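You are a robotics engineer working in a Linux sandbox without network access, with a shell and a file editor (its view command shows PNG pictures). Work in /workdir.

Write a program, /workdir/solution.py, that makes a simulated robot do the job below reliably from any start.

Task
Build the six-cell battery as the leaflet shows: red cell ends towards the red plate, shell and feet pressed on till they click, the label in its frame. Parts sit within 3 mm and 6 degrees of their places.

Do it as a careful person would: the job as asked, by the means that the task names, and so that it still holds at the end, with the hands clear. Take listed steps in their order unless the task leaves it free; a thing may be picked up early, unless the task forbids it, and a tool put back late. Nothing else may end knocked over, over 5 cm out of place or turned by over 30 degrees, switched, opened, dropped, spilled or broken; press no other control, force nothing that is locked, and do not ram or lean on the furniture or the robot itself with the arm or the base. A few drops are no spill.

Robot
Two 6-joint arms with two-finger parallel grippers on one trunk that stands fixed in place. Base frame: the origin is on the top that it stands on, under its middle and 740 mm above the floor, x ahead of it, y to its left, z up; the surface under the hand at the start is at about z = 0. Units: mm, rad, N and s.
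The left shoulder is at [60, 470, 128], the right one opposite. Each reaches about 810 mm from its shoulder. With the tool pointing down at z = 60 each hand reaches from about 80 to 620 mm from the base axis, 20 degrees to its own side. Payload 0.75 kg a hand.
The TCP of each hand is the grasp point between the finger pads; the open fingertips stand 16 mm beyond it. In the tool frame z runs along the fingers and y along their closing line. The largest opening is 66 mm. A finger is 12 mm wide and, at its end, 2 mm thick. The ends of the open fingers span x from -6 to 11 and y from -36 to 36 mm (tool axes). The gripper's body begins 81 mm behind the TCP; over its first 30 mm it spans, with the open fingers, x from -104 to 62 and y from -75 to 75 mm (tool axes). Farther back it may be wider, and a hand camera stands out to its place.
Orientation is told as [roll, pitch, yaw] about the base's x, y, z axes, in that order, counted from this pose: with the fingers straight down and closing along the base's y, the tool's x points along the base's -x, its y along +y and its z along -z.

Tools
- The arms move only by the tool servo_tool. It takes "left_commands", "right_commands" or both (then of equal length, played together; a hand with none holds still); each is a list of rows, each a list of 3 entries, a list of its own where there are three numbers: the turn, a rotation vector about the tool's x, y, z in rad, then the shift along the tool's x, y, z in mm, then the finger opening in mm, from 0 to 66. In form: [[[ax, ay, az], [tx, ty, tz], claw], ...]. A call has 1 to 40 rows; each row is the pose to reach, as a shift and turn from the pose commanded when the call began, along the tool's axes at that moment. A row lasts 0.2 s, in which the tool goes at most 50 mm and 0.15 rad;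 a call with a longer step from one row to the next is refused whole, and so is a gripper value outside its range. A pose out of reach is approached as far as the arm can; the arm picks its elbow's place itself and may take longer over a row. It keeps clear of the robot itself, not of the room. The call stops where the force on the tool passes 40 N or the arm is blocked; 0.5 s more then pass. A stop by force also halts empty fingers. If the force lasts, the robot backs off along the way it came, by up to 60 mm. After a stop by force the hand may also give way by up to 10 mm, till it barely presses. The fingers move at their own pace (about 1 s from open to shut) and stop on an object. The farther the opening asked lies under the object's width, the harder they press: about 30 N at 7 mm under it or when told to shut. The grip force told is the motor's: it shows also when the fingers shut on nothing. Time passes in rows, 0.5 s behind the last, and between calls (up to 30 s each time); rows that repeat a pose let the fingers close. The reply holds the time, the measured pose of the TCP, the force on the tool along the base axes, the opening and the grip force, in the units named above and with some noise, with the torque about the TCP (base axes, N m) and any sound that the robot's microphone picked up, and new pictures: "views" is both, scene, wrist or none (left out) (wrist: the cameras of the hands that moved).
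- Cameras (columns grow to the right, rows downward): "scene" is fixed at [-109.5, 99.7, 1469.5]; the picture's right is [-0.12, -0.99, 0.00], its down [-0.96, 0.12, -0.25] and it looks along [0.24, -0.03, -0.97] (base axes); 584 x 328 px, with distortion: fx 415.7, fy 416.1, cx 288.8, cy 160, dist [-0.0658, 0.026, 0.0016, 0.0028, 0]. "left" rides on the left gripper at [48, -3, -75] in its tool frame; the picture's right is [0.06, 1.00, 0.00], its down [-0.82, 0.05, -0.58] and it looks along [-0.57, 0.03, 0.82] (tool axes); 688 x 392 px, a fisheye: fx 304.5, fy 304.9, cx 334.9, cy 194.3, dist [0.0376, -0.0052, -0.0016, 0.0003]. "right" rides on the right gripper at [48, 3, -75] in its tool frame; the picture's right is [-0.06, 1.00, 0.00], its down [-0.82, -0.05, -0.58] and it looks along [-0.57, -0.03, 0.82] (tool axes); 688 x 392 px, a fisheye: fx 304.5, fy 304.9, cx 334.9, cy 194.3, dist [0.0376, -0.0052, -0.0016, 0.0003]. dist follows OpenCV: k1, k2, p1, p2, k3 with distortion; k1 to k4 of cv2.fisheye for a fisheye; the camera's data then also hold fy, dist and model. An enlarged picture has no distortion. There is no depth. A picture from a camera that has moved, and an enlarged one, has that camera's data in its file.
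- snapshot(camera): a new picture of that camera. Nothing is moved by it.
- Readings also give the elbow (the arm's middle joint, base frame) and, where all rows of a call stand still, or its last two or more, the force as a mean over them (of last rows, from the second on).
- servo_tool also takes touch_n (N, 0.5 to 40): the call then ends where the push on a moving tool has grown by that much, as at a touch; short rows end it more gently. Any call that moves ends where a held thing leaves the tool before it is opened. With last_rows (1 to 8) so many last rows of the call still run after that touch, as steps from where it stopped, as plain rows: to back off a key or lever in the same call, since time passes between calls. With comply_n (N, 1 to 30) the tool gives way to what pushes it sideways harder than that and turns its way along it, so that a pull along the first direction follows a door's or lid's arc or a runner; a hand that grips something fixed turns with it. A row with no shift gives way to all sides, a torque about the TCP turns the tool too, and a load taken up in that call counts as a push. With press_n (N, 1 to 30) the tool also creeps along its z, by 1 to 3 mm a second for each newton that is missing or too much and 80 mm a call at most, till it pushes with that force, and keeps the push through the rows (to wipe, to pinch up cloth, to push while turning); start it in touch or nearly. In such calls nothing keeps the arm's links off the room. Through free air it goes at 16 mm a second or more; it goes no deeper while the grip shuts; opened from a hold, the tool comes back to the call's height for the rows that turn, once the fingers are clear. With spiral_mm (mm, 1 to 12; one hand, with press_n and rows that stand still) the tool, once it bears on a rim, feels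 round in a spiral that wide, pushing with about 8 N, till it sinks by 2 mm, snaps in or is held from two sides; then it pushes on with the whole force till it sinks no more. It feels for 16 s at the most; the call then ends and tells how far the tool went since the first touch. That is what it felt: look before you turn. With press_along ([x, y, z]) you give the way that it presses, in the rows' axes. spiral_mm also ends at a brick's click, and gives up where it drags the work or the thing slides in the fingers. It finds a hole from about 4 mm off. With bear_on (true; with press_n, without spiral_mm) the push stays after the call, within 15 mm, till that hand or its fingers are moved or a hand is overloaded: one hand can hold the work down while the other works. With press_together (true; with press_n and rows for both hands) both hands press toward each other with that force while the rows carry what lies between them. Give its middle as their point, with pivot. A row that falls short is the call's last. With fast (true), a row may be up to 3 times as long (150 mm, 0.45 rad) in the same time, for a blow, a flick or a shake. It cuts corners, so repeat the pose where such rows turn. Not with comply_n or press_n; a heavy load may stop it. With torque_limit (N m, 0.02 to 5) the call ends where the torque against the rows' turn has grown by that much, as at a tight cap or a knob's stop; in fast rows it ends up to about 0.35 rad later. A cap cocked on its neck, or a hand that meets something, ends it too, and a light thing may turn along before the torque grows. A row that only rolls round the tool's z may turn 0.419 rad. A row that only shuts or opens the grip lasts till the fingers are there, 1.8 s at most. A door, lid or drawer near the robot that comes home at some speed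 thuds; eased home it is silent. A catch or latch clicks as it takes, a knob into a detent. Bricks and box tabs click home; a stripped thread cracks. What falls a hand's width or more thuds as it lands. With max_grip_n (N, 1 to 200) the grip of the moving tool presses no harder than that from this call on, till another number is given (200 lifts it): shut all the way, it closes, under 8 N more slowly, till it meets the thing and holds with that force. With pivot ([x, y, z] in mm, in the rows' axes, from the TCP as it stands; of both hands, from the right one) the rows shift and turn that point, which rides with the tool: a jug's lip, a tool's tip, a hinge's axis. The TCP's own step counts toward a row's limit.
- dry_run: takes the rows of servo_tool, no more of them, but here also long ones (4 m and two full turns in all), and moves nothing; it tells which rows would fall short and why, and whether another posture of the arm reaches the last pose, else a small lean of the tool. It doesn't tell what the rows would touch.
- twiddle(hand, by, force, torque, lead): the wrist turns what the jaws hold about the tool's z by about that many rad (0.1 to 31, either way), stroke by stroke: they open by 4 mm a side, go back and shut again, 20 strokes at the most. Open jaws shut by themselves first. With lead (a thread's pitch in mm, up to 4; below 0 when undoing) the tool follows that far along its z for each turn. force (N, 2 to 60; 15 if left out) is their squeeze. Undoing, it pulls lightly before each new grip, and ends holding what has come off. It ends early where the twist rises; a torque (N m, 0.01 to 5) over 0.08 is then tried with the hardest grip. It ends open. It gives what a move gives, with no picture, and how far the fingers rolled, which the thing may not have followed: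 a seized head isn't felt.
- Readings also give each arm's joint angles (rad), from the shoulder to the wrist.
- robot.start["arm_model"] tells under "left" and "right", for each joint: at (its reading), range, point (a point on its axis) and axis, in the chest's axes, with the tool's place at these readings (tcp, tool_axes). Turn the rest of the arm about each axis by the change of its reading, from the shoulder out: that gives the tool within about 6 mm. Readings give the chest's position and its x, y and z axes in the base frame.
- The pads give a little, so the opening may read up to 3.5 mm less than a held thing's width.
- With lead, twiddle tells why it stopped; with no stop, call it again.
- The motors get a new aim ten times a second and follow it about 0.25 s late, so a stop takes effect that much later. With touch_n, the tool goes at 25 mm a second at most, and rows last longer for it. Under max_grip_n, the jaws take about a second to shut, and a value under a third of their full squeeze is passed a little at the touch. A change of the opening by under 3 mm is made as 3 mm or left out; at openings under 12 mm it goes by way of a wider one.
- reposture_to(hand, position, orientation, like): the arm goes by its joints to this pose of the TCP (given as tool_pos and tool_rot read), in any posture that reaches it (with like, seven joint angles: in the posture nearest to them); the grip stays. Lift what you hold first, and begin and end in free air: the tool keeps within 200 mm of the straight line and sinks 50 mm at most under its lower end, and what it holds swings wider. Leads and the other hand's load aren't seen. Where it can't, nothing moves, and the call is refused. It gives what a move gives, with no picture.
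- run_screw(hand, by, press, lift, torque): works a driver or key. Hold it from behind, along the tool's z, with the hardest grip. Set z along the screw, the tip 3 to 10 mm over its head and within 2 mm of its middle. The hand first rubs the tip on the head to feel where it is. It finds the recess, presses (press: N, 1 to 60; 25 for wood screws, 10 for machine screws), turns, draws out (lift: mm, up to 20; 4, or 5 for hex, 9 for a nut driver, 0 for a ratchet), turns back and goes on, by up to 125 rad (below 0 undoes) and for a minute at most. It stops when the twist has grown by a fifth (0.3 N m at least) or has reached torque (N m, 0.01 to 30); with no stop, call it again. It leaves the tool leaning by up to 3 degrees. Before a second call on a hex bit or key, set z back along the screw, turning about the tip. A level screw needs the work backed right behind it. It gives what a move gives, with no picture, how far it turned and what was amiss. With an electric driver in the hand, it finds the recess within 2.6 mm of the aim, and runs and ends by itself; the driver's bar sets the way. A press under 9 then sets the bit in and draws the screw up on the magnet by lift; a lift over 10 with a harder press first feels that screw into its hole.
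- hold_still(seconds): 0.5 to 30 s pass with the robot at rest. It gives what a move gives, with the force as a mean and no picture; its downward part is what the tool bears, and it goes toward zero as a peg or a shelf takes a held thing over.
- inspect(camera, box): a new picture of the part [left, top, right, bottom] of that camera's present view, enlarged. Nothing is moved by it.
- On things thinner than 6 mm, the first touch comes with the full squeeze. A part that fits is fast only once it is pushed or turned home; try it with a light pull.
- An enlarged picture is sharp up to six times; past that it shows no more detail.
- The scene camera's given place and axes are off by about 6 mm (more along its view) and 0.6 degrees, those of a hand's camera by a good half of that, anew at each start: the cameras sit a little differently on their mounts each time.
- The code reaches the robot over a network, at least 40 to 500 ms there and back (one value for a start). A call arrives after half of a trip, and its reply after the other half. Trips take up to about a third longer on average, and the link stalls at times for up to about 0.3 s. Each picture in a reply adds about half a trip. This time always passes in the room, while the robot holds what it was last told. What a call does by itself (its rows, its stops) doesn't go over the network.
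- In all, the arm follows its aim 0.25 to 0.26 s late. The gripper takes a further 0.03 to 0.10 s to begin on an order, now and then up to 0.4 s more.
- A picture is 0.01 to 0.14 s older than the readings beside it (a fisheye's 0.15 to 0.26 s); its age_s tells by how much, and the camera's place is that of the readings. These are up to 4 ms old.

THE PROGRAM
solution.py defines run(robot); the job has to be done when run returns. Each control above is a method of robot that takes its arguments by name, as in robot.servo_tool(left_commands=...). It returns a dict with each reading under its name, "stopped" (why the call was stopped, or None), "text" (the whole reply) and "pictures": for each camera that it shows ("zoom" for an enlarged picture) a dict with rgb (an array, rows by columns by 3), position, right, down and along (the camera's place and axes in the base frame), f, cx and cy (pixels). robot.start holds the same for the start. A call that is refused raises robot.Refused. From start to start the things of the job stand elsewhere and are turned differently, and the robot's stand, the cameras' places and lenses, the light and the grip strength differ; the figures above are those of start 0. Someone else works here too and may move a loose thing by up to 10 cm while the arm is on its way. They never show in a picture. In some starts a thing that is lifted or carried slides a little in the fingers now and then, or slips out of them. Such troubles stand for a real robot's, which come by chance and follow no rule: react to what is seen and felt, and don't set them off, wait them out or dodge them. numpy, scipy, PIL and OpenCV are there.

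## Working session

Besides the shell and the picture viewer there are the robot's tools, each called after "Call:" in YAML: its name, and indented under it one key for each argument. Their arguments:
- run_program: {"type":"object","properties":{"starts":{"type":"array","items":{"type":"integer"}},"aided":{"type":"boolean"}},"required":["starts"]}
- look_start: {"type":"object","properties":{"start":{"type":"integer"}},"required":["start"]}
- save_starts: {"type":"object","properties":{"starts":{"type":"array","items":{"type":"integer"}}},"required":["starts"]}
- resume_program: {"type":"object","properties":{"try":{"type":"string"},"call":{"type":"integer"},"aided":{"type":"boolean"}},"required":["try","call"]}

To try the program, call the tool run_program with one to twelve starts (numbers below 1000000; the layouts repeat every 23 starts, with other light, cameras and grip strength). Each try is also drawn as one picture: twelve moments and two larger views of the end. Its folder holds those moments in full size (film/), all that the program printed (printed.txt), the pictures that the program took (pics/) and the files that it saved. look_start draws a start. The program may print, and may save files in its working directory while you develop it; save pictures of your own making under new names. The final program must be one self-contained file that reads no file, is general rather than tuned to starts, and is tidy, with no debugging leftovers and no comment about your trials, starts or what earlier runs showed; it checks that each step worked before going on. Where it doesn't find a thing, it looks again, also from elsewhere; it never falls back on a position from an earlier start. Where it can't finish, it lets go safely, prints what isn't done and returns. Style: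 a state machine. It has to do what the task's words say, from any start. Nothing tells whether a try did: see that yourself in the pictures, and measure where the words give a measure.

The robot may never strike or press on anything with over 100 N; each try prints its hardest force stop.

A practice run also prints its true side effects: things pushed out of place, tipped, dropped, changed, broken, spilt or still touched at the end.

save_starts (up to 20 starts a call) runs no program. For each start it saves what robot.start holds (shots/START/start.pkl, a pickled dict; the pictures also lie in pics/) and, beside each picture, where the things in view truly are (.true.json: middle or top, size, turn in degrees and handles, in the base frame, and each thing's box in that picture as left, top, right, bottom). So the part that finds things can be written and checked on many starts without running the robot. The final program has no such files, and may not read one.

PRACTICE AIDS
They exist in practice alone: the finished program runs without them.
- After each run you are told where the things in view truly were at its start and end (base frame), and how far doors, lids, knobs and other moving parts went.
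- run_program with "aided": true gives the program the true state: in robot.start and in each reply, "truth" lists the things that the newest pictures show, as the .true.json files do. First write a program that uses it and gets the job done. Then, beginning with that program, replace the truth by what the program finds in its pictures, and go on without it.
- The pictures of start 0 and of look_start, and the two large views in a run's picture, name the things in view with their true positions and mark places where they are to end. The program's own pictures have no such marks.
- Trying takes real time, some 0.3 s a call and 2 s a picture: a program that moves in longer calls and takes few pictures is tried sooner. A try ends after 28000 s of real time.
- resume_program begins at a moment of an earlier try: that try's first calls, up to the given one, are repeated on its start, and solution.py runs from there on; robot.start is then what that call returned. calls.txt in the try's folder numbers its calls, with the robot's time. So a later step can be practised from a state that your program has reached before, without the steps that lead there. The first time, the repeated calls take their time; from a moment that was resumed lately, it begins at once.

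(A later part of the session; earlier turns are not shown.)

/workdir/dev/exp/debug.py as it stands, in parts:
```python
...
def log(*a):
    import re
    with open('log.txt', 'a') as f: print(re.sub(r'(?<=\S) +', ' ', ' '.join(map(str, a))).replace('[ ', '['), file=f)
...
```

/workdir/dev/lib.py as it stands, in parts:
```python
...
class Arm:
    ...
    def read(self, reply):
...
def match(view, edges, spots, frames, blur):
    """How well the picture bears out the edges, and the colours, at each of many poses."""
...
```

```bash
cd /workdir && sed -n 251,375p runs/037_start44/log.txt | cut -c1-190
```

```text
  !! Trouble('stopped in row 3 (left hand): the held thing left the tool; the commanded pose is now the measured one') <- press press rise move follow play
#551 t1066 cpu70 recover cell [0. 7.]
    grip l 19.6 -> 19.6
#554 t1070 cpu70 fetch cell [0. 7.]
    plan right 20.5 at [279.6 -103.4 20.2] hold [0. 0. -3.] lean 0.00 roll 0.00 
    fit locate v[97] 1.18 (0.69 1.00) moved [1. -0.2 0.6 -0. -1.3 0.1] vs truth [-2.6 -3.4 1.8] tilt 56
    plan right 18.8 at [279.4 -104.4 20.8] hold [0. 0. -3.] lean 0.00 roll 0.00 
    fit fetch v[97, 98] 1.08 (0.59 0.99) moved [-0.2 -0.6 -1.6 0. -1.2 0.2] each ['1.16', '1.01'] vs truth [-3.2 -3.2 0.3] tilt 56
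#561 t1102 cpu80 fetch cell [0. -15.]
    plan left 3.5 at [149.6 252.9 10.4] hold [0. 0. -1.8] lean 0.30 roll 0.00 
    fit locate v[99] 1.13 (0.64 0.99) moved [-0.6 0.5 2.4 -0. -0.6 0.4] vs truth [-1.6 -4.8 3.9] tilt 0
    plan left 3.5 at [149.4 252.2 12.9] hold [0. 0. -1.8] lean 0.30 roll 0.00 
    fit fetch v[99, 100] 1.00 (0.52 0.99) moved [-0.9 -0.6 -1.9 0. 1.9 -0.3] each ['0.95', '1.09'] vs truth [-0.7 -5.3 2. ] tilt 0
    grip l 27.0 -> 27.0
    settle l [-0.5 0.6 -0.1 0. -0. 0. ] #572
    settle l [-0.3 -0.1 -0.2 0. -0. 0. ] #574
    grip l 0 -> 16.7
#576 t1131 cpu83 insert cell [0. -15.]
    fit measure_load v[101] 1.08 (0.65 0.92) moved [0.7 0. -1.6 -0. -4.6 0.1]
    fit measure_load v[101] 1.11 (0.65 0.92) moved [0.7 0. -1.7 -0. -4.8 0.1]
    settle l [-0.4 -0.5 0.4 -0. -0. 0.1] #581
    descend [0. -0.2 -0.1] F [-1.3 2.7 -0.5] #583
    descend [0.2 -0.7 0.2] F [1.1 -2. 0.1] #587
    grip l 20.7 -> 20.7
#589 t1157 cpu83 check cell [0. -15.]
    fit check v[102, 103] 1.04 (0.57 0.98) moved [-0.3 -0.8 2.5 0. -2.7 0.5] each ['1.02', '1.10'] vs truth [-4. -3.6 2.5] tilt 6
#595 t1177 cpu84 press cell [0. -15.]
    grip l 12 -> 11.6
    settle l [-0.3 0.3 1.5 -0.1 -0.1 -0. ] #598
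    descend [0.9 -2.1 0.1] F [1.4 -3.7 6.3] #604
      #605 servo_tool: stopped in row 3 (left hand): the held thing left the tool; the commanded pose is now the measured one
  !! Trouble('stopped in row 3 (left hand): the held thing left the tool; the commanded pose is now the measured one') <- press press rise move follow play
#605 t1208 cpu84 recover cell [0. -15.]
    grip l 19.6 -> 19.6
#608 t1212 cpu85 fetch cell [0. -15.]
    plan right 13.1 at [256. -103.6 21.5] hold [0. 0. -3.] lean 0.00 roll 0.20 
    fit locate v[104] 1.10 (0.66 0.93) moved [-1. -1. -5.1 -0. 6.2 -0.6] vs truth [-4.9 -1.8 -2.7] tilt 11
    plan right 26.1 at [255.1 -102.8 16.3] hold [-14. 0. -3.] lean 0.00 roll 0.20 
    fit fetch v[104, 105] 0.96 (0.55 0.83) moved [-0.1 1.3 -0.1 0. 0.3 -0.6] each ['1.08', '0.85'] vs truth [-3.6 -1.8 -2.7] tilt 11
    grip r 27.0 -> 26.7
    settle r [0.7 -0.2 0. 0.1 0. -0.2] #620
    settle r [-0.7 0.8 0.4 0.1 -0. 0.1] #625
    grip r 0 -> 25.1
    grip r 27.0 -> 26.7
    settle r [-0.9 0.9 1.8 0.1 0. -0.1] #631
    grip r 0 -> 25.3
    grip r 27.0 -> 26.7
  !! Trouble('the fingers missed the cell') <- fetch take
#633 t1268 cpu95 recover cell [0. -15.]
    grip r 34.7 -> 33.7
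#635 t1271 cpu95 fetch cell [0. -15.]
    plan left 28.1 at [256.4 -102.8 16.3] hold [-14. 0. -1.8] lean 0.30 roll 0.20 
    fit locate v[106] 0.94 (0.57 0.77) moved [0.6 1.2 4.8 -0.1 -1.4 1.9] vs truth [-1.4 -2.7 2. ] tilt 11
    plan left 20.6 at [257.6 -103.7 21. ] hold [0. 0. -1.8] lean 0.30 roll 0.20 
    fit fetch v[106, 107] 0.96 (0.58 0.78) moved [-0.6 -1.2 1.6 0. 0.7 -0. ] each ['0.96', '0.99'] vs truth [-2.6 -2.1 3.7] tilt 11
    grip l 27.0 -> 27.0
    settle l [0.7 -0.3 2.4 -0.1 -0. 0.1] #645
    settle l [-0.5 -0.9 -0.1 -0.3 0. -0.2] #650
    grip l 0 -> 17.9
#652 t1316 cpu105 insert cell [0. -15.]
    fit measure_load v[108] 0.29 (0.31 0.14) moved [-4.6 -0.5 -3.5 -0. 1.9 0.1]
    fit measure_load v[108] 0.39 (0.40 0.08) moved [-3.8 -0.1 -8.3 -0. 6.9 0.1]
  !! Trouble('the cell is not seen in the hand') <- insert tuck_in measure_load
#654 t1318 cpu105 recover cell [0. -15.]
    grip l 8.0 -> 8.0
#656 t1323 cpu106 search cell [0. -15.]
    parts label 1.25 (388 -95), cell 1.13 (401 365), cell 0.84 (83 -60), upper shell 1.17 (391 -314), foot 1.22 (122 -278), foot 1.23 (261 -452) | leaflet True
#663 t1339 cpu107 fetch cell [0. -15.]
    plan left 5.2 at [401.3 365.2 10. ] hold [0. 0. -1.8] lean 0.30 roll 0.20 
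    fit locate v[111] 1.14 (0.65 1.00) moved [2.4 0.9 -1.7 -0. -0.4 0.2] vs truth [-0.9 -4. 1.3] tilt 0
    plan left 5.2 at [401.1 365. 10.3] hold [0. 0. -1.8] lean 0.30 roll 0.20 
    fit fetch v[111, 112] 1.11 (0.63 0.99) moved [-0.5 -0.5 2.3 0. 2.9 0.6] each ['1.06', '1.20'] vs truth [-0.2 -3.8 3.6] tilt 0
    grip l 27.0 -> 26.7
    settle l [-1.1 0.2 -1. 0. 0.2 -0.1] #678
    settle l [0.5 0.8 0.3 0.2 -0.1 -0. ] #682
    grip l 0 -> 16.9
#684 t1394 cpu109 insert cell [0. -15.]
    fit measure_load v[113] 1.12 (0.69 0.86) moved [-0.2 -0. -0.2 0. -0.3 -0.1]
    fit measure_load v[113] 1.12 (0.69 0.86) moved [-0.2 -0. -0.2 0. -0.3 -0.1]
    settle l [0.8 -0.2 0.6 -0.1 -0.1 0.2] #691
    descend [1.9 -4.9 4.2] F [0.4 -2.3 6.7] #700
    fit measure_load v[114] 0.86 (0.51 0.83) moved [-3.3 0.1 -0.1 -0. 6.7 0. ]
    fit measure_load v[114] 1.02 (0.65 0.78) moved [-0.2 -0. -0.6 -0. 10.5 0.2]
    settle l [0.6 -0.6 0. -0. -0.1 0.5] #704
    descend [0.9 -3.7 4.2] F [1.4 -1.8 8.8] #711
    fit measure_load v[115] 1.01 (0.67 0.84) moved [-0.1 -0. -0.7 0. 9.7 0.1]
    fit measure_load v[115] 1.07 (0.67 0.84) moved [-0.1 -0. -0.7 0. 9.7 0.1]
    settle l [-0.6 0.1 -0.4 0.3 0.1 -0. ] #715
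    descend [1.8 -3.7 3.1] F [-0.4 2.3 5.8] #721
  !! Trouble('the cell does not go between its plates') <- insert tuck_in
#722 t1470 cpu111 recover cell [0. -15.]
#723 t1473 cpu111 relay cell [0. -15.]
    fit measure_load v[116] 1.12 (0.64 0.99) moved [0.3 0. 0.4 -0. -4.6 -0. ]
    fit measure_load v[116] 1.13 (0.64 0.99) moved [0.3 0. 0.4 -0. -4.6 -0. ]
    settle l [-0.1 0.1 -0. 0. 0. 0. ] #726
    descend [0.7 -3.2 1.5] F [-2.5 5.4 5.9] #732
    grip l 30.9 -> 30.9
#734 t1492 cpu113 fetch cell [0. -15.]
    plan right 0.1 at [170.8 -33.5 9.8] hold [0. 0. -3.] lean 0.00 roll 0.00 
    fit locate v[117] 1.13 (0.63 1.00) moved [-1.1 -0.4 -1.3 0. -1.1 0.5] vs truth [-2.6 -2.4 -0.5] tilt 11
    plan right 0.1 at [170.4 -32.4 8.5] hold [0. 0. -3.] lean 0.00 roll 0.00 
    fit fetch v[117, 118] 1.06 (0.56 1.00) moved [-0.2 0.1 -0.2 -0. 0.2 -0.4] each ['1.08', '1.05'] vs truth [-2.5 -2.2 -0.7] tilt 11
    grip r 27.0 -> 26.7
    settle r [-0.3 -0.5 -0.8 -0.2 -0.1 -0.1] #744
    settle r [0.7 -0.2 -0.7 -0. 0.1 -0.2] #747
    grip r 0 -> 16.9
#749 t1528 cpu115 insert cell [0. -15.]
    fit measure_load v[119] 1.06 (0.60 0.93) moved [-0.2 -0. -0.6 0. 0.8 0.2]
    fit measure_load v[119] 1.06 (0.60 0.93) moved [-0.2 -0. -0.6 0. 0.8 0.1]
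    settle r [0.8 -0.1 -1.1 0. -0.1 -0.4] #754
    descend [2. 2.8 1. ] F [0.8 -0.7 10. ] #765
    descend [2. 2.1 7.5] F [-1.9 -2.8 11.9] #771
    fit measure_load v[120] 1.08 (0.63 0.92) moved [-0. -0. 1.2 -0. -1.9 -0.1]
    fit measure_load v[120] 1.09 (0.63 0.92) moved [0. -0. 1.3 -0. -2.2 -0.1]
    settle r [-0.7 0.3 0.1 -0.1 0. -0. ] #775
    descend [1.7 1.5 1.3] F [-1.7 -0.8 9.1] #785
    descend [1.9 2.3 7.2] F [2.8 2.5 13.3] #791
    fit measure_load v[121] 1.01 (0.59 0.87) moved [-0. -0. 1.3 -0. -2.2 0. ]
    fit measure_load v[121] 1.02 (0.59 0.86) moved [0.1 -0. 1.6 -0. -2.6 0. ]
    settle r [0.1 -0.6 -0.4 -0.1 -0.1 -0. ] #795
    descend [1.4 1.3 1.4] F [-0.8 -1.1 9.4] #805
    descend [2.2 2.3 7.8] F [0.1 -1.1 10. ] #812
  !! Trouble('the cell does not go between its plates') <- insert tuck_in
#813 t1635 cpu117 recover cell [0. -15.]
#814 t1637 cpu117 relay cell [0. -15.]
```

```bash
cd /workdir && sed -n 205,252p runs/037_start44/log.txt | cut -c1-170; ls runs/037_start44; cat dev/sv.py | head -40
```

```text
#463 t879 cpu60 fetch cell [70. -15.]
    plan left 14.5 at [470.7 189.5 12.6] hold [-14. 0. -1.4] lean 0.42 roll 0.40 
    fit locate v[87] 1.13 (0.65 1.00) moved [5. -0.9 -0.1 0. -4.5 -1.5] vs truth [-1.6 -4.7 3.5] tilt 169
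    plan left 17.1 at [472.4 194.3 12.5] hold [-14. 0. -1.4] lean 0.42 roll 0.40 
    grip l 60 -> 59.6
    fit fetch v[87, 88] 1.04 (0.58 0.98) moved [-0.7 0.4 -2.2 0.1 4.3 1.7] each ['0.95', '1.20'] vs truth [-2.1 -5.1 1.2] tilt 169
    grip l 27.0 -> 26.6
    settle l [-0.8 -0.2 0.1 0.2 0.3 0.1] #473
    settle l [0.2 -0.4 0.7 0. -0.1 -0. ] #476
    grip l 0 -> 16.9
#478 t920 cpu64 insert cell [70. -15.]
    fit measure_load v[89] 1.02 (0.61 0.82) moved [0.9 0. -0.4 -0. -0.2 0. ]
    fit measure_load v[89] 1.02 (0.61 0.82) moved [0.9 0. -0.4 -0. -0.2 0. ]
    settle l [-0.2 -0.3 0.1 0.1 -0.2 -0.1] #483
    descend [0.5 -0.1 -1.5] F [2.3 -4.4 0.6] #487
    descend [0.1 1. -2.8] F [-1.8 5.2 -1.5] #490
    grip l 20.9 -> 20.9
#492 t950 cpu65 check cell [70. -15.]
    fit check v[90, 91] 1.11 (0.66 0.91) moved [-1.4 -0.3 -1.1 0. -0.3 -0.3] each ['1.10', '1.13'] vs truth [-2.7 -3.4 -1.1] tilt 146
#497 t955 cpu65 press cell [70. -15.]
    grip r 12 -> 12.3
    settle r [-0.8 -0.1 1.1 -0.1 0.1 0.2] #500
    descend [-0.8 0.2 0.5] F [0.8 1.7 1.8] #503
#504 t975 cpu66 fetch cell [0. 7.]
    plan left 5.5 at [282.7 216.2 12.1] hold [0. 0. -1.8] lean 0.30 roll 0.00 
    fit locate v[92] 1.23 (0.73 1.00) moved [-0.1 1.1 2.5 0. -0.9 -0.2] vs truth [-1.9 -3.8 -0.5] tilt 11
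    plan left 5.5 at [282.1 217.2 14.5] hold [0. 0. -1.8] lean 0.30 roll 0.00 
    fit fetch v[92, 93] 1.09 (0.60 1.00) moved [-0.1 -0.7 1.5 0. 0.6 0.6] each ['1.11', '1.09'] vs truth [-1.7 -4.5 1. ] tilt 11
    grip l 27.0 -> 26.6
    settle l [0.2 -1.1 -0.4 -0.1 0.1 -0.1] #514
    settle l [0.3 0.6 0.3 -0. -0.1 0.3] #517
    grip l 0 -> 16.9
#519 t1006 cpu69 insert cell [0. 7.]
    fit measure_load v[94] 1.16 (0.67 1.00) moved [-0.4 0.1 0.7 0. 1.6 -0.1]
    fit measure_load v[94] 1.16 (0.67 1.00) moved [-0.5 0.1 0.7 0. 1.7 -0.1]
    settle l [0.1 -0.3 1.2 -0.1 -0.2 -0. ] #522
    descend [1.1 -0.1 0.7] F [-2.2 3.5 -2.1] #527
    descend [-0.3 -0.2 -0.2] F [0.2 -1.4 0.4] #530
    grip l 20.9 -> 20.9
#532 t1028 cpu69 check cell [0. 7.]
    fit check v[95, 96] 0.96 (0.49 0.95) moved [-0.6 0.7 1.2 0. 0.3 0.4] each ['1.01', '0.91'] vs truth [-2.4 -3.4 1.2] tilt 34
#537 t1035 cpu70 press cell [0. 7.]
    grip l 12 -> 12.3
    settle l [0.5 0.4 0.3 0.1 -0.1 -0.1] #541
    descend [0.3 -3.1 -0.2] F [-1.1 2.1 3.5] #550
      #551 servo_tool: stopped in row 3 (left hand): the held thing left the tool; the commanded pose is now the measured one
  !! Trouble('stopped in row 3 (left hand): the held thing left the tool; the commanded pose is now the measured one') <- press press rise move follow play
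#551 t1066 cpu70 recover cell [0. 7.]
calls.txt
ckpt.pkl
film
film.png
fits.pkl
log.txt
pics
printed.txt
solution.py
views.pkl
# sv.py RUN "[view ids]" scale cols [raw]: views with the last fit made on them
from dv import *
I=list(eval(sys.argv[2])); sc=float(sys.argv[3]) if len(sys.argv)>3 else .45; cols=int(sys.argv[4]) if len(sys.argv)>4 else 4
V=load(sys.argv[1],I); F=fits(sys.argv[1]) if len(sys.argv)<6 else []; ims=[]
for i in I:
    f=[f for f in F if i in f['ids']]; v=V[i]
    ims.append(overlay(v.in_hand() if f[-1]['hand'] else v,KINDS_BY_NAME[f[-1]['kind']].shape,f[-1]['pose'],gamma=.8) if f else v.rgb)
show(ims,cols,sc,['%d %s'%(i,V[i].tag) for i in I])
```

```bash
cd /workdir/dev && python3 sv.py 037_start44 "[95,96,97,98,102,103,104,105,106,107,108]" 0.5 4 && sed -n '538,552p;596,606p' ../runs/037_start44/calls.txt | cut -c1-200
```

```text
538 1036.9 s servo_tool
539 1045.5 s servo_tool
540 1046.8 s servo_tool
541 1048.0 s servo_tool
542 1049.4 s servo_tool
543 1050.8 s servo_tool
544 1052.2 s servo_tool
545 1053.6 s servo_tool
546 1055.0 s servo_tool
547 1057.3 s servo_tool
548 1059.7 s servo_tool
549 1061.5 s servo_tool
550 1063.7 s servo_tool
551 1065.5 s servo_tool
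552 1066.4 s reposture_to
596 1179.0 s servo_tool
597 1187.9 s servo_tool
598 1196.5 s servo_tool
599 1197.9 s servo_tool
600 1199.3 s servo_tool
601 1200.7 s servo_tool
602 1202.7 s servo_tool
603 1204.1 s servo_tool
604 1206.1 s servo_tool
605 1207.7 s servo_tool
606 1208.7 s reposture_to
```

View /workdir/pics/m.png

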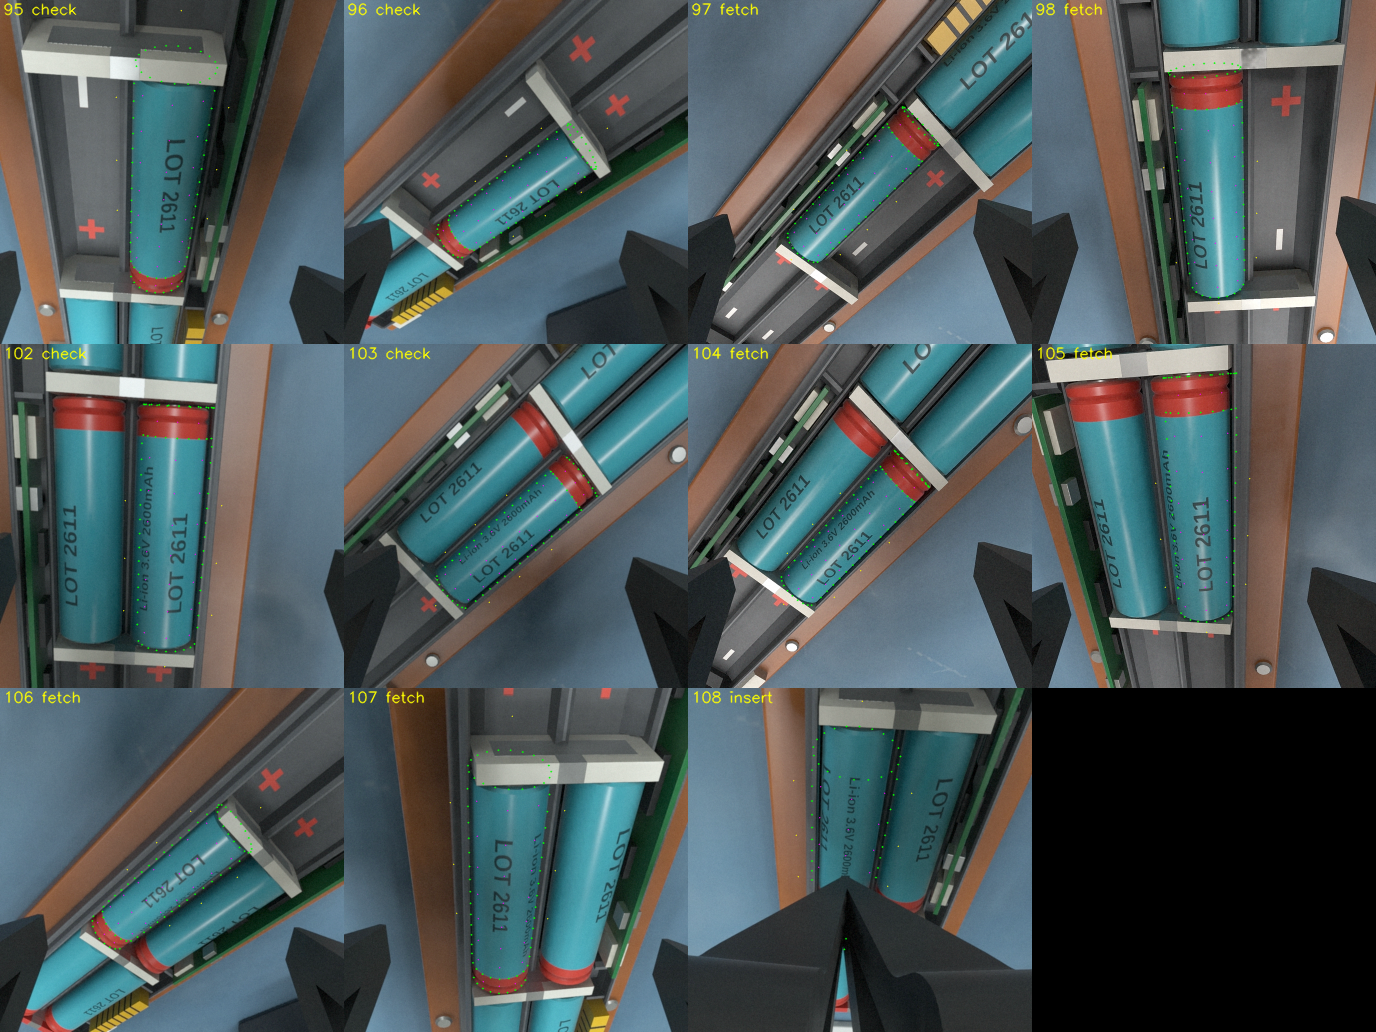

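```bash
cd /workdir && grep -c "held thing left" runs/03[0-7]_*/log.txt | grep -v ':0'; grep -h "held thing left" runs/0[23]*/log.txt | grep Trouble | sed 's/.*<-//' | sort | uniq -c; grep -n "fetch cell\|search\|locate" runs/037_start45/log.txt | sed -n 1,30p | cut -c1-170; cd dev; python3 sv.py 037_start45 "[82,83,84,85]" 0.5 4
```

```text
runs/034_start36/log.txt:2
runs/036_start38/log.txt:2
runs/037_start44/log.txt:4
runs/037_start62/log.txt:2
      5  fetch rise move follow play
      3  insert travel follow play
      2  press press rise move follow play
11:    fit locate v[44] 1.22 (0.73 1.00) moved [0.4 0.9 1.4 1.9 0.9 -1.2] vs truth [-3.6 4. -2.4] tilt 0
30:#138 t270 cpu28 search white plate [-35. -4.]
34:    fit locate v[51] 1.11 (0.63 0.97) moved [-0.7 0.2 0.9 -1.6 1.2 0.1] vs truth [-3.6 3.1 -2.1] tilt 0
55:    fit locate v[56] 1.11 (0.64 0.96) moved [-0.6 2. 1.4 3. 0.4 -0.5] vs truth [-3.3 3.4 -2.3] tilt 0
70:    fit locate v[59] 1.04 (0.67 1.00) moved [-3. -4. -2.7 -14.5 7.1 -0.9] vs truth [-8.2 5.8 -3.7] tilt 0
91:    fit locate v[64] 1.22 (0.73 1.00) moved [0.5 0.7 1.6 0.7 2.8 0.9] vs truth [-2.8 3.3 -2.3] tilt 0
106:    fit locate v[67] 1.10 (0.69 0.82) moved [-2.5 -1. -0.7 -1.5 0.6 -0.2] vs truth [-4.9 4.1 -2.2] tilt 0
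127:    fit locate v[72] 1.01 (0.54 0.97) moved [1.6 -1. -4. -0.7 0.2 -0.2] vs truth [-4.5 3. -1. ] tilt 0
148:    fit locate v[77] 1.09 (0.76 0.68) moved [-1.2 0.5 3.1 1.8 4.9 -0. ] vs truth [-4.8 3.6 -1. ] tilt 0
181:#419 t795 cpu52 fetch cell [70. 7.]
183:    fit locate v[82] 0.67 (0.40 0.55) moved [1.9 -0.5 0.4 0. -5.7 -1.8] vs truth [-5.3 2.5 1.6] tilt 0
184:#422 t805 cpu53 search cell [70. 7.]
186:#429 t822 cpu54 fetch cell [70. 7.]
188:    fit locate v[85] 0.68 (0.42 0.57) moved [0.2 -0.3 -1.7 0. 6.9 -2.2] vs truth [-9.2 8.3 1.3] tilt 0
189:#433 t834 cpu56 search cell [70. 7.]
191:#440 t850 cpu57 fetch cell [70. 7.]
193:    fit locate v[88] 0.71 (0.43 0.57) moved [-0.7 -0.2 -1.5 0. 2.8 -0.8] vs truth [-8.8 7.7 1.5] tilt 0
194:#444 t862 cpu58 search cell [70. 7.]
196:#451 t878 cpu59 fetch cell [70. 7.]
198:    fit locate v[91] 0.68 (0.41 0.56) moved [-0.8 -0.2 -1.5 0. 4.3 -1.5] vs truth [-8.7 7.8 1.5] tilt 0
199:#455 t891 cpu61 search cell [70. 7.]
201:#462 t907 cpu62 fetch cell [70. 7.]
203:    fit locate v[94] 0.71 (0.44 0.57) moved [-0.5 -0.2 -1.7 0. 4.7 -1.4] vs truth [-9. 8. 1.3] tilt 0
204:#466 t920 cpu64 search cell [70. 7.]
206:#473 t936 cpu65 fetch cell [70. 7.]
208:    fit locate v[97] 0.70 (0.42 0.56) moved [-0.8 -0.2 -1.6 0. 4.4 -1.5] vs truth [-8.8 7.6 1.4] tilt 0
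209:#477 t948 cpu67 search cell [70. 7.]
211:#484 t964 cpu68 fetch cell [70. 7.]
213:    fit locate v[100] 0.74 (0.46 0.57) moved [-0.6 -0.3 -1.9 0. 3.5 -1. ] vs truth [-8.7 7.7 1.1] tilt 0
214:#488 t977 cpu70 search cell [70. 7.]
```

View /workdir/pics/m.png

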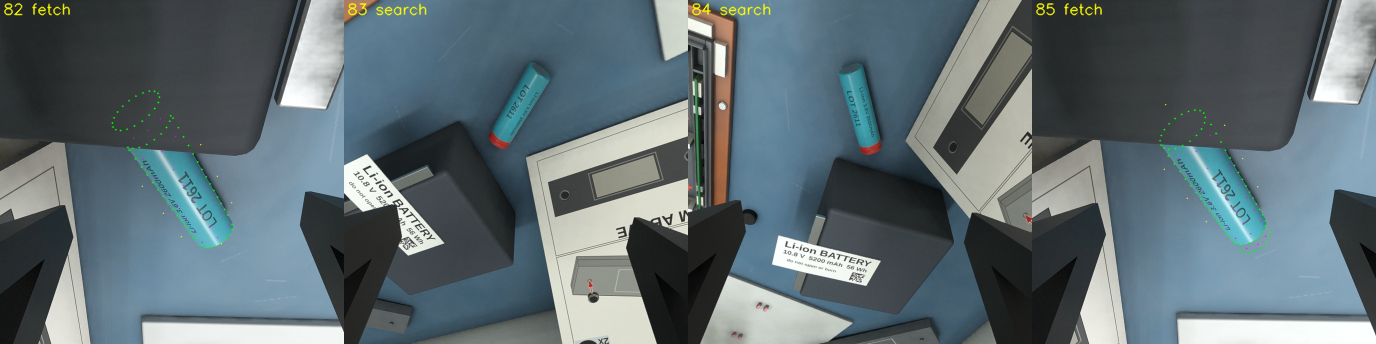

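```bash
cd /workdir && sed -n '1,12p;28,80p' runs/037_start47/log.txt | cut -c1-175; cd dev; python3 sv.py 037_start47 "[46,47,48,49,50,51,52,53]" 0.5 4
```

```text
#0 t0 cpu0 find_jig 
    grip r 22 -> 22.6
    grip l 22 -> 21.7
    jig [277.1 -101.4 0. ] -90.18 views [7, 9] fingers [2, 2] med 0.12 rms 0.20
#50 t86 cpu4 survey 
    parts label 1.02 (360 -41), black plate 0.89 (381 162), red plate 1.00 (381 213), connector 0.92 (234 -454), cell 0.93 (15 114), cell 0.98 (115 -136), cell 1.08 (174 232),
#71 t121 cpu22 refine 
    jig [276.7 -101.5 0. ] -90.22 views [7, 15] fingers [2, 2] med 0.15 rms 0.25
#87 t187 cpu24 fetch black plate [-105. -4.]
    plan left 0.4 at [381.5 162.9 11.7] hold [8. 0. 3.7] lean 0.30 roll 0.00 
    fit locate v[39] 1.16 (0.67 0.98) moved [1.7 0.9 2.1 1.6 -4.4 -0.7] vs truth [2.6 -3. -1.3] tilt 0
    plan left 0.4 at [379.6 162. 13.7] hold [8. 0. 3.7] lean 0.30 roll 0.00 
    grip l 0 -> 0.0
    settle l [-0.4 0.8 -0.6 0.2 0.1 -0. ] #127
    descend [-0.9 -1. 0.1] F [0.5 0. 0.7] #130
#131 t276 cpu28 search white plate [-35. -4.]
    parts label 1.02 (360 -41), red plate 1.00 (381 213), connector 0.92 (234 -454), cell 0.93 (15 114), cell 0.98 (115 -136), cell 1.08 (174 232), cell 1.16 (336 69), cell 1.
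#138 t300 cpu31 fetch white plate [-35. -4.]
    plan left 0.8 at [382.1 263.4 11.9] hold [-8. 0. 4.1] lean 0.42 roll 0.00 
    fit locate v[46] 1.04 (0.60 0.89) moved [1. 0.2 1.9 2. -2.6 0.5] vs truth [4. -0.8 -1.3] tilt 0
    plan left 0.8 at [381. 263.2 13.7] hold [-8. 0. 4.1] lean 0.42 roll 0.00 
    fit fetch v[46, 47] 0.96 (0.52 0.90) moved [0.5 0.5 1.8 -0.1 -0.8 0.6] each ['0.99', '0.95'] vs truth [3.5 -1.4 0.5] tilt 0
    grip l 14 -> 14.2
    settle l [-0.7 0.1 -1.4 0.2 0.1 -0.1] #146
    settle l [-0.6 -0.6 0.2 -0. -0.1 -0.1] #148
    grip l 0 -> 2.8
#150 t322 cpu32 insert white plate [-35. -4.]
    fit measure_load v[48] 0.76 (0.65 0.23) moved [-0.2 0.1 -0. -0. 0. -0. ]
    fit measure_load v[48] 0.83 (0.42 0.96) moved [-3.1 0.2 -2.1 -0. 31.8 0. ]
    settle l [-0.2 -0.5 -0.2 -0.1 0.2 -0.3] #157
    descend [0.5 -1. 3.2] F [-2. 12.3 9. ] #163
    fit measure_load v[49] 0.64 (0.35 0.59) moved [-0.4 0.1 -1.9 0. 0.8 0. ]
    fit measure_load v[49] 0.66 (0.43 0.49) moved [2. 0. -3.9 0.1 4.8 0. ]
    settle l [0.4 0.2 -0.2 -0.2 0. 0.1] #168
    descend [0.1 -0.6 1.3] F [-3. 8.8 10.4] #176
    grip l 13 -> 12.9
#178 t375 cpu33 check white plate [-35. -4.]
    grip l 20 -> 19.9
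  !! Trouble('the left arm has no clear way') <- check side_view travel
#180 t377 cpu41 recover white plate [-35. -4.]
    grip l 27.9 -> 27.9
#182 t388 cpu41 fetch white plate [-35. -4.]
    plan left 14.4 at [273.3 -67.1 22.2] hold [-8. 0. 4.1] lean 0.42 roll 0.00 
  !! Trouble('the left arm has no clear way') <- fetch side_view travel
#182 t388 cpu50 recover white plate [-35. -4.]
    grip l 35.9 -> 35.9
#184 t400 cpu50 fetch white plate [-35. -4.]
    plan right 14.4 at [273.3 -67.1 22.2] hold [-8. 0. 4.1] lean 0.42 roll 0.00 
  !! Trouble('the left arm has no clear way') <- fetch use park travel
#184 t400 cpu52 recover white plate [-35. -4.]
#184 t400 cpu52 fetch white plate [-35. -4.]
    plan right 14.4 at [273.3 -67.1 22.2] hold [-8. 0. 4.1] lean 0.42 roll 0.00 
  !! Trouble('the left arm has no clear way') <- fetch use park travel
#184 t400 cpu54 recover white plate [-35. -4.]
#184 t400 cpu55 fetch white plate [-35. -4.]
    plan right 14.4 at [273.3 -67.1 22.2] hold [-8. 0. 4.1] lean 0.42 roll 0.00 
  !! Trouble('the left arm has no clear way') <- fetch use park travel
#184 t400 cpu57 recover white plate [-35. -4.]
#184 t400 cpu57 fetch white plate [-35. -4.]
    plan right 14.4 at [273.3 -67.1 22.2] hold [-8. 0. 4.1] lean 0.42 roll 0.00 
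  !! Trouble('the left arm has no clear way') <- fetch use park travel
#184 t400 cpu59 recover white plate [-35. -4.]
#184 t400 cpu59 fetch white plate [-35. -4.]
    plan right 14.4 at [273.3 -67.1 22.2] hold [-8. 0. 4.1] lean 0.42 roll 0.00 
  !! Trouble('the left arm has no clear way') <- fetch use park travelTraceback (most recent call last):
  File "/workdir/dev/sv.py", line 6, in <module>
    f=[f for f in F if i in f['ids']]; v=V[i]
                                         ~^^^
KeyError: 51
```

View /workdir/pics/m.png

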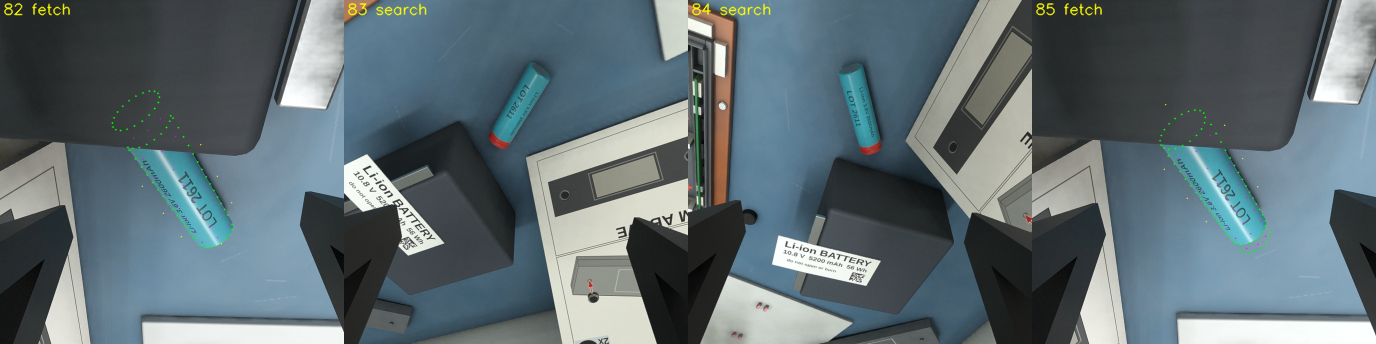

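```bash
cd /workdir/dev; python3 sv.py 037_start47 "[47,48,49,50]" 0.5 4; cat dv.py | sed -n 1,80p; ls ../runs/037_start47/film
```

```text
import sys,glob,pickle; sys.path.insert(0,'/workdir/dev')
from lib import *
np.set_printoptions(precision=2,suppress=True,linewidth=200)
def views(run):
    f=open(glob.glob(f'/workdir/runs/{run}/views.pkl' if '_' in run else f'/workdir/runs/{run}*/views.pkl')[0],'rb'); out=[]
    while True:
        try: d=pickle.load(f)
        except EOFError: break
        v=View.__new__(View); v.cast=np.zeros(2); v.maps={}; v.__dict__.update(d); v.height=max(v.read[2,3],100); v.rgb=cv2.imdecode(d['rgb'],1); out.append(v)
    for side in ('left','right'):
        C=[]
        for v in out:
            if v.side==side and v.tag=='cal':
                P=apply(v.jig,grid((-80,-70,-60,-10,0,10,60,70,80),LANES,(10,))); m=v.sees(P)
                if m.sum()>3: C.append(np.median(lookup(v.smooth(),v.project(P[m])),0))
        if C:
            l=np.log(np.median(C,0)+8)
            for v in out:
                if v.side==side: v.cast=l[[0,2]]-l[1]
    return out
def show(ims,cols=2,scale=1.0,tags=None,out='/workdir/pics/m.png',gamma=1.0):
    ims=[cv2.resize(np.ascontiguousarray(i),None,fx=scale,fy=scale,interpolation=cv2.INTER_CUBIC if scale>1 else cv2.INTER_AREA) for i in ims]
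    ims=[np.dstack([i]*3) if i.ndim==2 else i for i in ims]
    if gamma!=1: ims=[(255*(i/255.)**gamma).astype(np.uint8) for i in ims]
    h=max(i.shape[0] for i in ims); w=max(i.shape[1] for i in ims); rows=(len(ims)+cols-1)//cols
    W=np.zeros((h*rows,w*cols,3),np.uint8)
    for k,i in enumerate(ims):
        i=i.copy()
        if tags: cv2.putText(i,str(tags[k]),(3,14),0,0.5,(255,255,0),1,cv2.LINE_AA)
        W[(k//cols)*h:(k//cols)*h+i.shape[0],(k%cols)*w:(k%cols)*w+i.shape[1]]=i
    cv2.imwrite(out,W[...,::-1])
def ortho(v,frame,xr,yr,res=0.1,grid=5,gamma=1.0):
    """picture of the plane z=0 of frame; x to the right, y up"""
    xs=np.arange(xr[0],xr[1],res); ys=np.arange(yr[1],yr[0],-res)
    X,Y=np.meshgrid(xs,ys); u=v.project(apply(frame,np.dstack([X,Y,0*X]))).astype(np.float32)
    im=cv2.remap(v.rgb,u[...,0],u[...,1],cv2.INTER_CUBIC)
    im=(255*(im/255.)**gamma).astype(np.uint8)
    if grid:
        o=im.copy()
        for x in np.arange(np.ceil(xr[0]/grid)*grid,xr[1],grid):
            c=int(round((x-xr[0])/res)); cv2.line(o,(c,0),(c,im.shape[0]),(0,255,0),1)
        for y in np.arange(np.ceil(yr[0]/grid)*grid,yr[1],grid):
            c=int(round((yr[1]-y)/res)); cv2.line(o,(0,c),(im.shape[1],c),(0,255,0),1)
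        im=cv2.addWeighted(im,.8,o,.2,0)
        g=grid*(2 if grid/res<40 else 1)
        for x in np.arange(np.ceil(xr[0]/g)*g,xr[1],g): cv2.putText(im,'%g'%x,(int((x-xr[0])/res)-8,im.shape[0]-4),0,0.4,(255,255,0),1,cv2.LINE_AA)
        for y in np.arange(np.ceil(yr[0]/g)*g,yr[1],g): cv2.putText(im,'%g'%y,(1,int((yr[1]-y)/res)+4),0,0.4,(255,255,0),1,cv2.LINE_AA)
    return im
def plane(origin,x,y):
    x=np.array(x,float); y=np.array(y,float)
    return pose(origin,np.array([x,y,np.cross(x,y)]).T)
def refit(v):
    """turn a zoom so that the marks fall in place"""
    P=apply(v.jig,MARKS); u=v.project(P); im=v.rgb.astype(np.float32); obs=[]
    for k,(p,q) in enumerate(zip(P,u)):
        r=int(5.5*v.focal[0]/np.linalg.norm(p-v.pose[:3,3]))
        x,y=int(q[0]),int(q[1])
        if min(x,y)<r or max(x,y)>687-r: continue
        w=im[y-r:y+r,x-r:x+r]; s=w[...,0]-w[...,1] if k<6 else w.mean(2)
        s=s-np.median(s); m=s>0.5*np.percentile(s,99.5)
        n,l,st,c=cv2.connectedComponentsWithStats(m.astype(np.uint8))
        j=1+np.argmin(np.linalg.norm(c[1:]-r,axis=1)+1000*(st[1:,4]<30))
        obs.append((p,c[j]+[x-r,y-r]))
    P=np.array([o[0] for o in obs]); U=np.array([o[1] for o in obs]); T=v.pose
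    x=least_squares(lambda x:((v.project(P,T@nudge(x*[.5,.5,.5,.002,.002,.002]))-U).ravel()/0.5,x),np.zeros(6))
    v.pose=T@nudge(x*[.5,.5,.5,.002,.002,.002]); return len(obs),x,(v.project(P)-U).std()
def overlay(v,shape,frame,crop=None,zoom=1,gamma=1.0):
    im=(255*(v.rgb/255.)**gamma).astype(np.uint8); e,sp,_=outline(shape,v,frame); u=v.project(apply(frame,e[:,:3])) if len(e) else np.zeros((0,2)); o=np.zeros(2)
    if crop:
        c=v.project(frame[:3,3]); M=np.array([[zoom,0,crop*zoom-c[0]*zoom],[0,zoom,crop*zoom-c[1]*zoom]]); im=cv2.warpAffine(im,M,(2*crop*zoom,)*2,flags=cv2.INTER_CUBIC); f=lambda u:u*zoom+M[:,2]
    else: f=lambda u:u; im=im.copy()
    for p in f(u): cv2.circle(im,(int(p[0]*8),int(p[1]*8)),10,(0,255,0),-1,cv2.LINE_AA,3)
    for n,P,w in sp:
        for p in f(v.project(apply(frame,P))): cv2.circle(im,(int(p[0]),int(p[1])),1,(255,0,255) if w>0 else (255,255,0),-1)
    return im
class Fake:
    def __init__(s,n): s.start=pickle.load(open(f'/workdir/shots/{n}/start.pkl','rb'))
KINDS_BY_NAME={k.name:k for k in (CELL,BLACK_PLATE,WHITE_PLATE,RED_PLATE,BOARD,CONNECTOR,FOOT,SHELL,LABEL)}
def records(path):
    f=open(glob.glob(path)[0],'rb')
00_0s.png
01_20s.png
02_45s.png
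03_67s.png
04_85s.png
05_109s.png
06_155s.png
07_208s.png
08_244s.png
09_290s.png
10_358s.png
11_401s.png
```

View /workdir/pics/m.png

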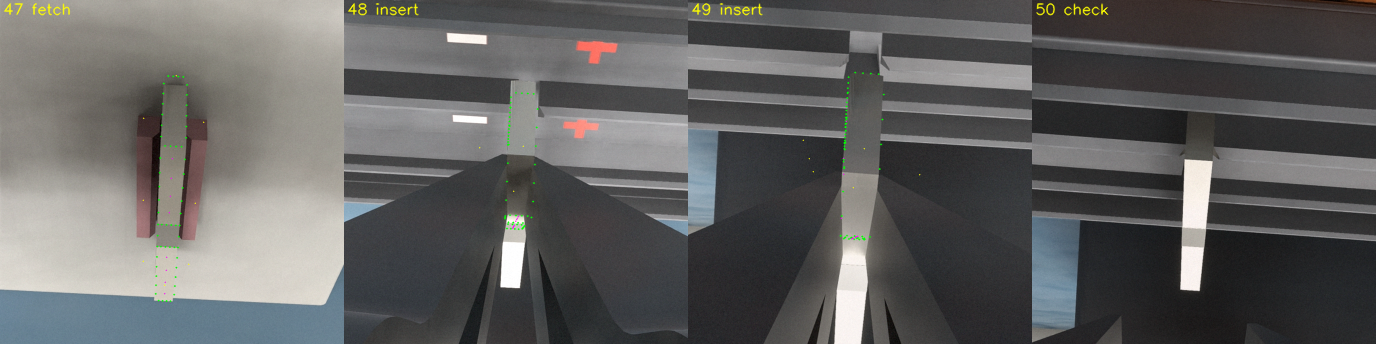

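```bash
cd /workdir && cat > dev/t80.py <<'E'
import re,glob
n=0
for f in sorted(glob.glob('/workdir/runs/0[23]*/log.txt')):
    L=open(f).read().split('\n'); st=''
    for i,l in enumerate(L[:-1]):
        if l.startswith('#'): st=' '.join(l.split()[3:6])
        m=re.match(r'\s+fit measure_load (v\[\d+\]) (\S+) \((\S+) (\S+)\) moved (\[.*?\])',l); m2=re.match(r'\s+fit measure_load (v\[\d+\]) (\S+) \((\S+) (\S+)\) moved (\[.*?\])',L[i+1])
        if m and m2 and m[1]==m2[1]:
            n+=1
            if float(m2[2])>float(m[2])+0.05:
                nxt=[x.strip()[:34] for x in L[i+2:i+5] if 'descend' in x or '!!' in x][:1]
                print(f.split('/')[3],st[:22],m[1],m[2],m[3],m[4],'|',m2[2],m2[3],m2[4],m2[5],nxt)
print(n)
E
python3 dev/t80.py | cut -c1-190
```

```text
027_start17 insert connector [70. v[77] 1.07 0.61 0.93 | 1.13 0.66 0.94 [-0. -0.4 -1.1 6.6 0. 0.2] ['descend [0.1 1.7 0.2] F [-4.1 -4.4']
029_start27 insert cell [-70. v[128] 0.54 0.37 0.50 | 0.68 0.48 0.49 [1.6 -0.1 -3.1 0. 15.1 0.1] ["!! Trouble('a pose is out of reach"]
034_start31 insert foot [-90. v[120] 0.72 0.32 0.82 | 0.86 0.46 0.87 [4.6 0.1 -5.1 0. -13. -0. ] ['descend [0.1 1.2 0.7] F [0.8 2.8 4']
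034_start36 insert foot [-90. v[120] 0.88 0.39 1.00 | 0.94 0.45 1.00 [0.9 0. -2.7 0. 0.4 -0. ] ['descend [0.7 -1.1 0.8] F [0.1 -0.9']
036_start37 relay white plate v[60] 0.94 0.55 0.81 | 1.04 0.55 0.98 [0.7 -0.1 -0.8 -0. -5.9 -0. ] ['descend [1. -2.6 1.6] F [0.1 -1.2 ']
036_start37 insert red plate v[71] 1.12 0.68 0.91 | 1.18 0.72 0.94 [1.8 0. -3.6 0.1 -2.8 -0.1] ['descend [0.9 -0.4 0.7] F [-0.8 -0.']
036_start37 insert board [-30. v[76] 0.75 0.31 0.92 | 0.88 0.44 0.91 [0.3 -0. -2.8 -0. 2.8 -0.2] ['descend [0.5 -0.2 -2.7] F [0.2 0. ']
036_start38 relay red plate v[65] 0.96 0.55 0.91 | 1.02 0.55 0.98 [0.9 0.2 -5.1 0. 0.1 -0. ] ['descend [0. -0.2 0. ] F [2. -7.7 -']
036_start38 insert foot [90. v[127] 0.91 0.51 0.81 | 1.05 0.62 0.87 [-0.1 0.2 -0.2 -0. -1.4 -0. ] ['descend [-0.2 0.1 0. ] F [-0.4 -2.']
036_start39 insert black plate v[48] 0.89 0.52 0.75 | 1.02 0.63 0.81 [2.9 0. -1.5 -0. -13.7 -0. ] ['descend [-0.1 -0.4 0.3] F [0.3 0. ']
036_start39 insert red plate v[65] 1.08 0.66 0.91 | 1.14 0.66 0.99 [1.2 -0. -4.6 0. -2.4 0. ] ['descend [0.4 0.1 -1.6] F [-2.1 4.7']
037_start44 insert cell [0. v[108] 0.29 0.31 0.14 | 0.39 0.40 0.08 [-3.8 -0.1 -8.3 -0. 6.9 0.1] ["!! Trouble('the cell is not seen i"]
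037_start44 insert cell [0. v[114] 0.86 0.51 0.83 | 1.02 0.65 0.78 [-0.2 -0. -0.6 -0. 10.5 0.2] ['descend [0.9 -3.7 4.2] F [1.4 -1.8']
037_start44 insert cell [0. v[115] 1.01 0.67 0.84 | 1.07 0.67 0.84 [-0.1 -0. -0.7 0. 9.7 0.1] ['descend [1.8 -3.7 3.1] F [-0.4 2.3']
037_start47 insert white plate v[48] 0.76 0.65 0.23 | 0.83 0.42 0.96 [-3.1 0.2 -2.1 -0. 31.8 0. ] ['descend [0.5 -1. 3.2] F [-2. 12.3 ']
414
```

```bash
cd /workdir && sed -n 80,200p dev/dv.py; grep -n "connector" runs/037_start40/log.txt | head -5; sed -n '/fetch connector/,+24p' runs/037_start40/log.txt | head -40 | cut -c1-180
```

```text
    f=open(glob.glob(path)[0],'rb')
    while True:
        try: yield pickle.load(f)
        except EOFError: return
def rundir(run): return f'/workdir/runs/{run}' if '_' in run else f'/workdir/runs/{run}*'
def load(run,ids=None):
    out={}
    for d in records(rundir(run)+'/views.pkl'):
        if ids is None or d['id'] in ids:
            v=View.__new__(View); v.maps={}; v.__dict__.update(d); v.rgb=cv2.imdecode(d['rgb'],1); out[d['id']]=v
    return out
def fits(run): return list(records(rundir(run)+'/fits.pkl'))
def six(T): return np.r_[T[:3, 3], np.degrees(rotation_vector(T[:3, :3]))]
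def job_at(run,call,name=None):
    import zlib,io,lib
    c=[c for c in records(rundir(run)+'/ckpt.pkl') if c[0]==call and name in (None,c[1])][0]
    class U(pickle.Unpickler):
        def persistent_load(s,i): return None if i=='robot' else getattr(lib,i[6:]) if i.startswith('class') else KINDS_BY_NAME[i[5:]]
    return U(io.BytesIO(zlib.decompress(c[3]))).load()
6:    parts label 1.21 (356 -60), black plate 0.92 (364 276), red plate 0.81 (364 327), board 0.70 (508 -174) T, connector 0.92 (533 -107), cell 1.01 (97 158), cell 1.07 (180 -93), cell 1.08 (220 417), cell 1.15 (435 285), cell 1.09 (361 407), cell 1.09 (367 70), upper shell 1.20 (398 -359), foot 1.18 (77 -254), foot 1.23 (247 -219) | leaflet True
31:    parts label 1.21 (356 -60), red plate 0.81 (364 327), board 0.70 (508 -174) T, connector 0.92 (533 -107), cell 1.01 (97 158), cell 1.07 (180 -93), cell 1.08 (220 417), cell 1.15 (435 285), cell 1.09 (361 407), cell 1.09 (367 70), upper shell 1.20 (398 -359), foot 1.18 (77 -254), foot 1.23 (247 -219), white plate 0.85 (364 224), white plate 0.91 (364 375) | leaflet True
131:#335 t669 cpu51 fetch connector [70. 22.2]
141:  !! Trouble('the fingers missed the connector') <- fetch take
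142:#354 t713 cpu52 recover connector [70. 22.2]
#335 t669 cpu51 fetch connector [70. 22.2]
    plan right 4.5 at [533.3 -107.5 11.4] hold [0. 0. 4.7] lean 0.30 roll 0.00 
    fit locate v[75] 1.27 (0.78 1.00) moved [2. -0.8 -3.7 0.9 3.1 -0.2] vs truth [-5.3 -1.6 -1.2] tilt 0
    plan right 11.1 at [535.7 -107.6 7.8] hold [0. 0. 4.7] lean 0.30 roll 0.13 
    fit fetch v[75, 76] 1.09 (0.60 1.00) moved [0.2 0.1 1.7 -0.5 2.8 -0.1] each ['1.00', '1.21'] vs truth [-5.1 -1.4 0.6] tilt 0
    grip r 49.0 -> 49.0
    settle r [0.8 0.3 0.9 0.1 -0. 0.3] #348
    settle r [-0.4 -0.5 -0.1 0. 0.1 -0.1] #352
    grip r 0 -> 0.0
    grip r 49.0 -> 49.0
  !! Trouble('the fingers missed the connector') <- fetch take
#354 t713 cpu52 recover connector [70. 22.2]
    grip r 57.0 -> 57.0
  !! Trouble('a pose is out of reach of the right arm') <- recover get_clear back_off move line
#355 t714 cpu52 recover connector [70. 22.2]
    grip r 65.0 -> 65.0
  !! Trouble('a pose is out of reach of the right arm') <- recover get_clear back_off move line
#356 t715 cpu53 recover connector [70. 22.2]
  !! Trouble('a pose is out of reach of the right arm') <- recover get_clear back_off move line
#357 t717 cpu53 recover connector [70. 22.2]
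  !! Trouble('a pose is out of reach of the right arm') <- recover get_clear back_off move line
#358 t718 cpu53 recover connector [70. 22.2]
  !! Trouble('a pose is out of reach of the right arm') <- recover get_clear back_off move line
#359 t719 cpu53 recover connector [70. 22.2]
  !! Trouble('a pose is out of reach of the right arm') <- recover get_clear back_off move line
```

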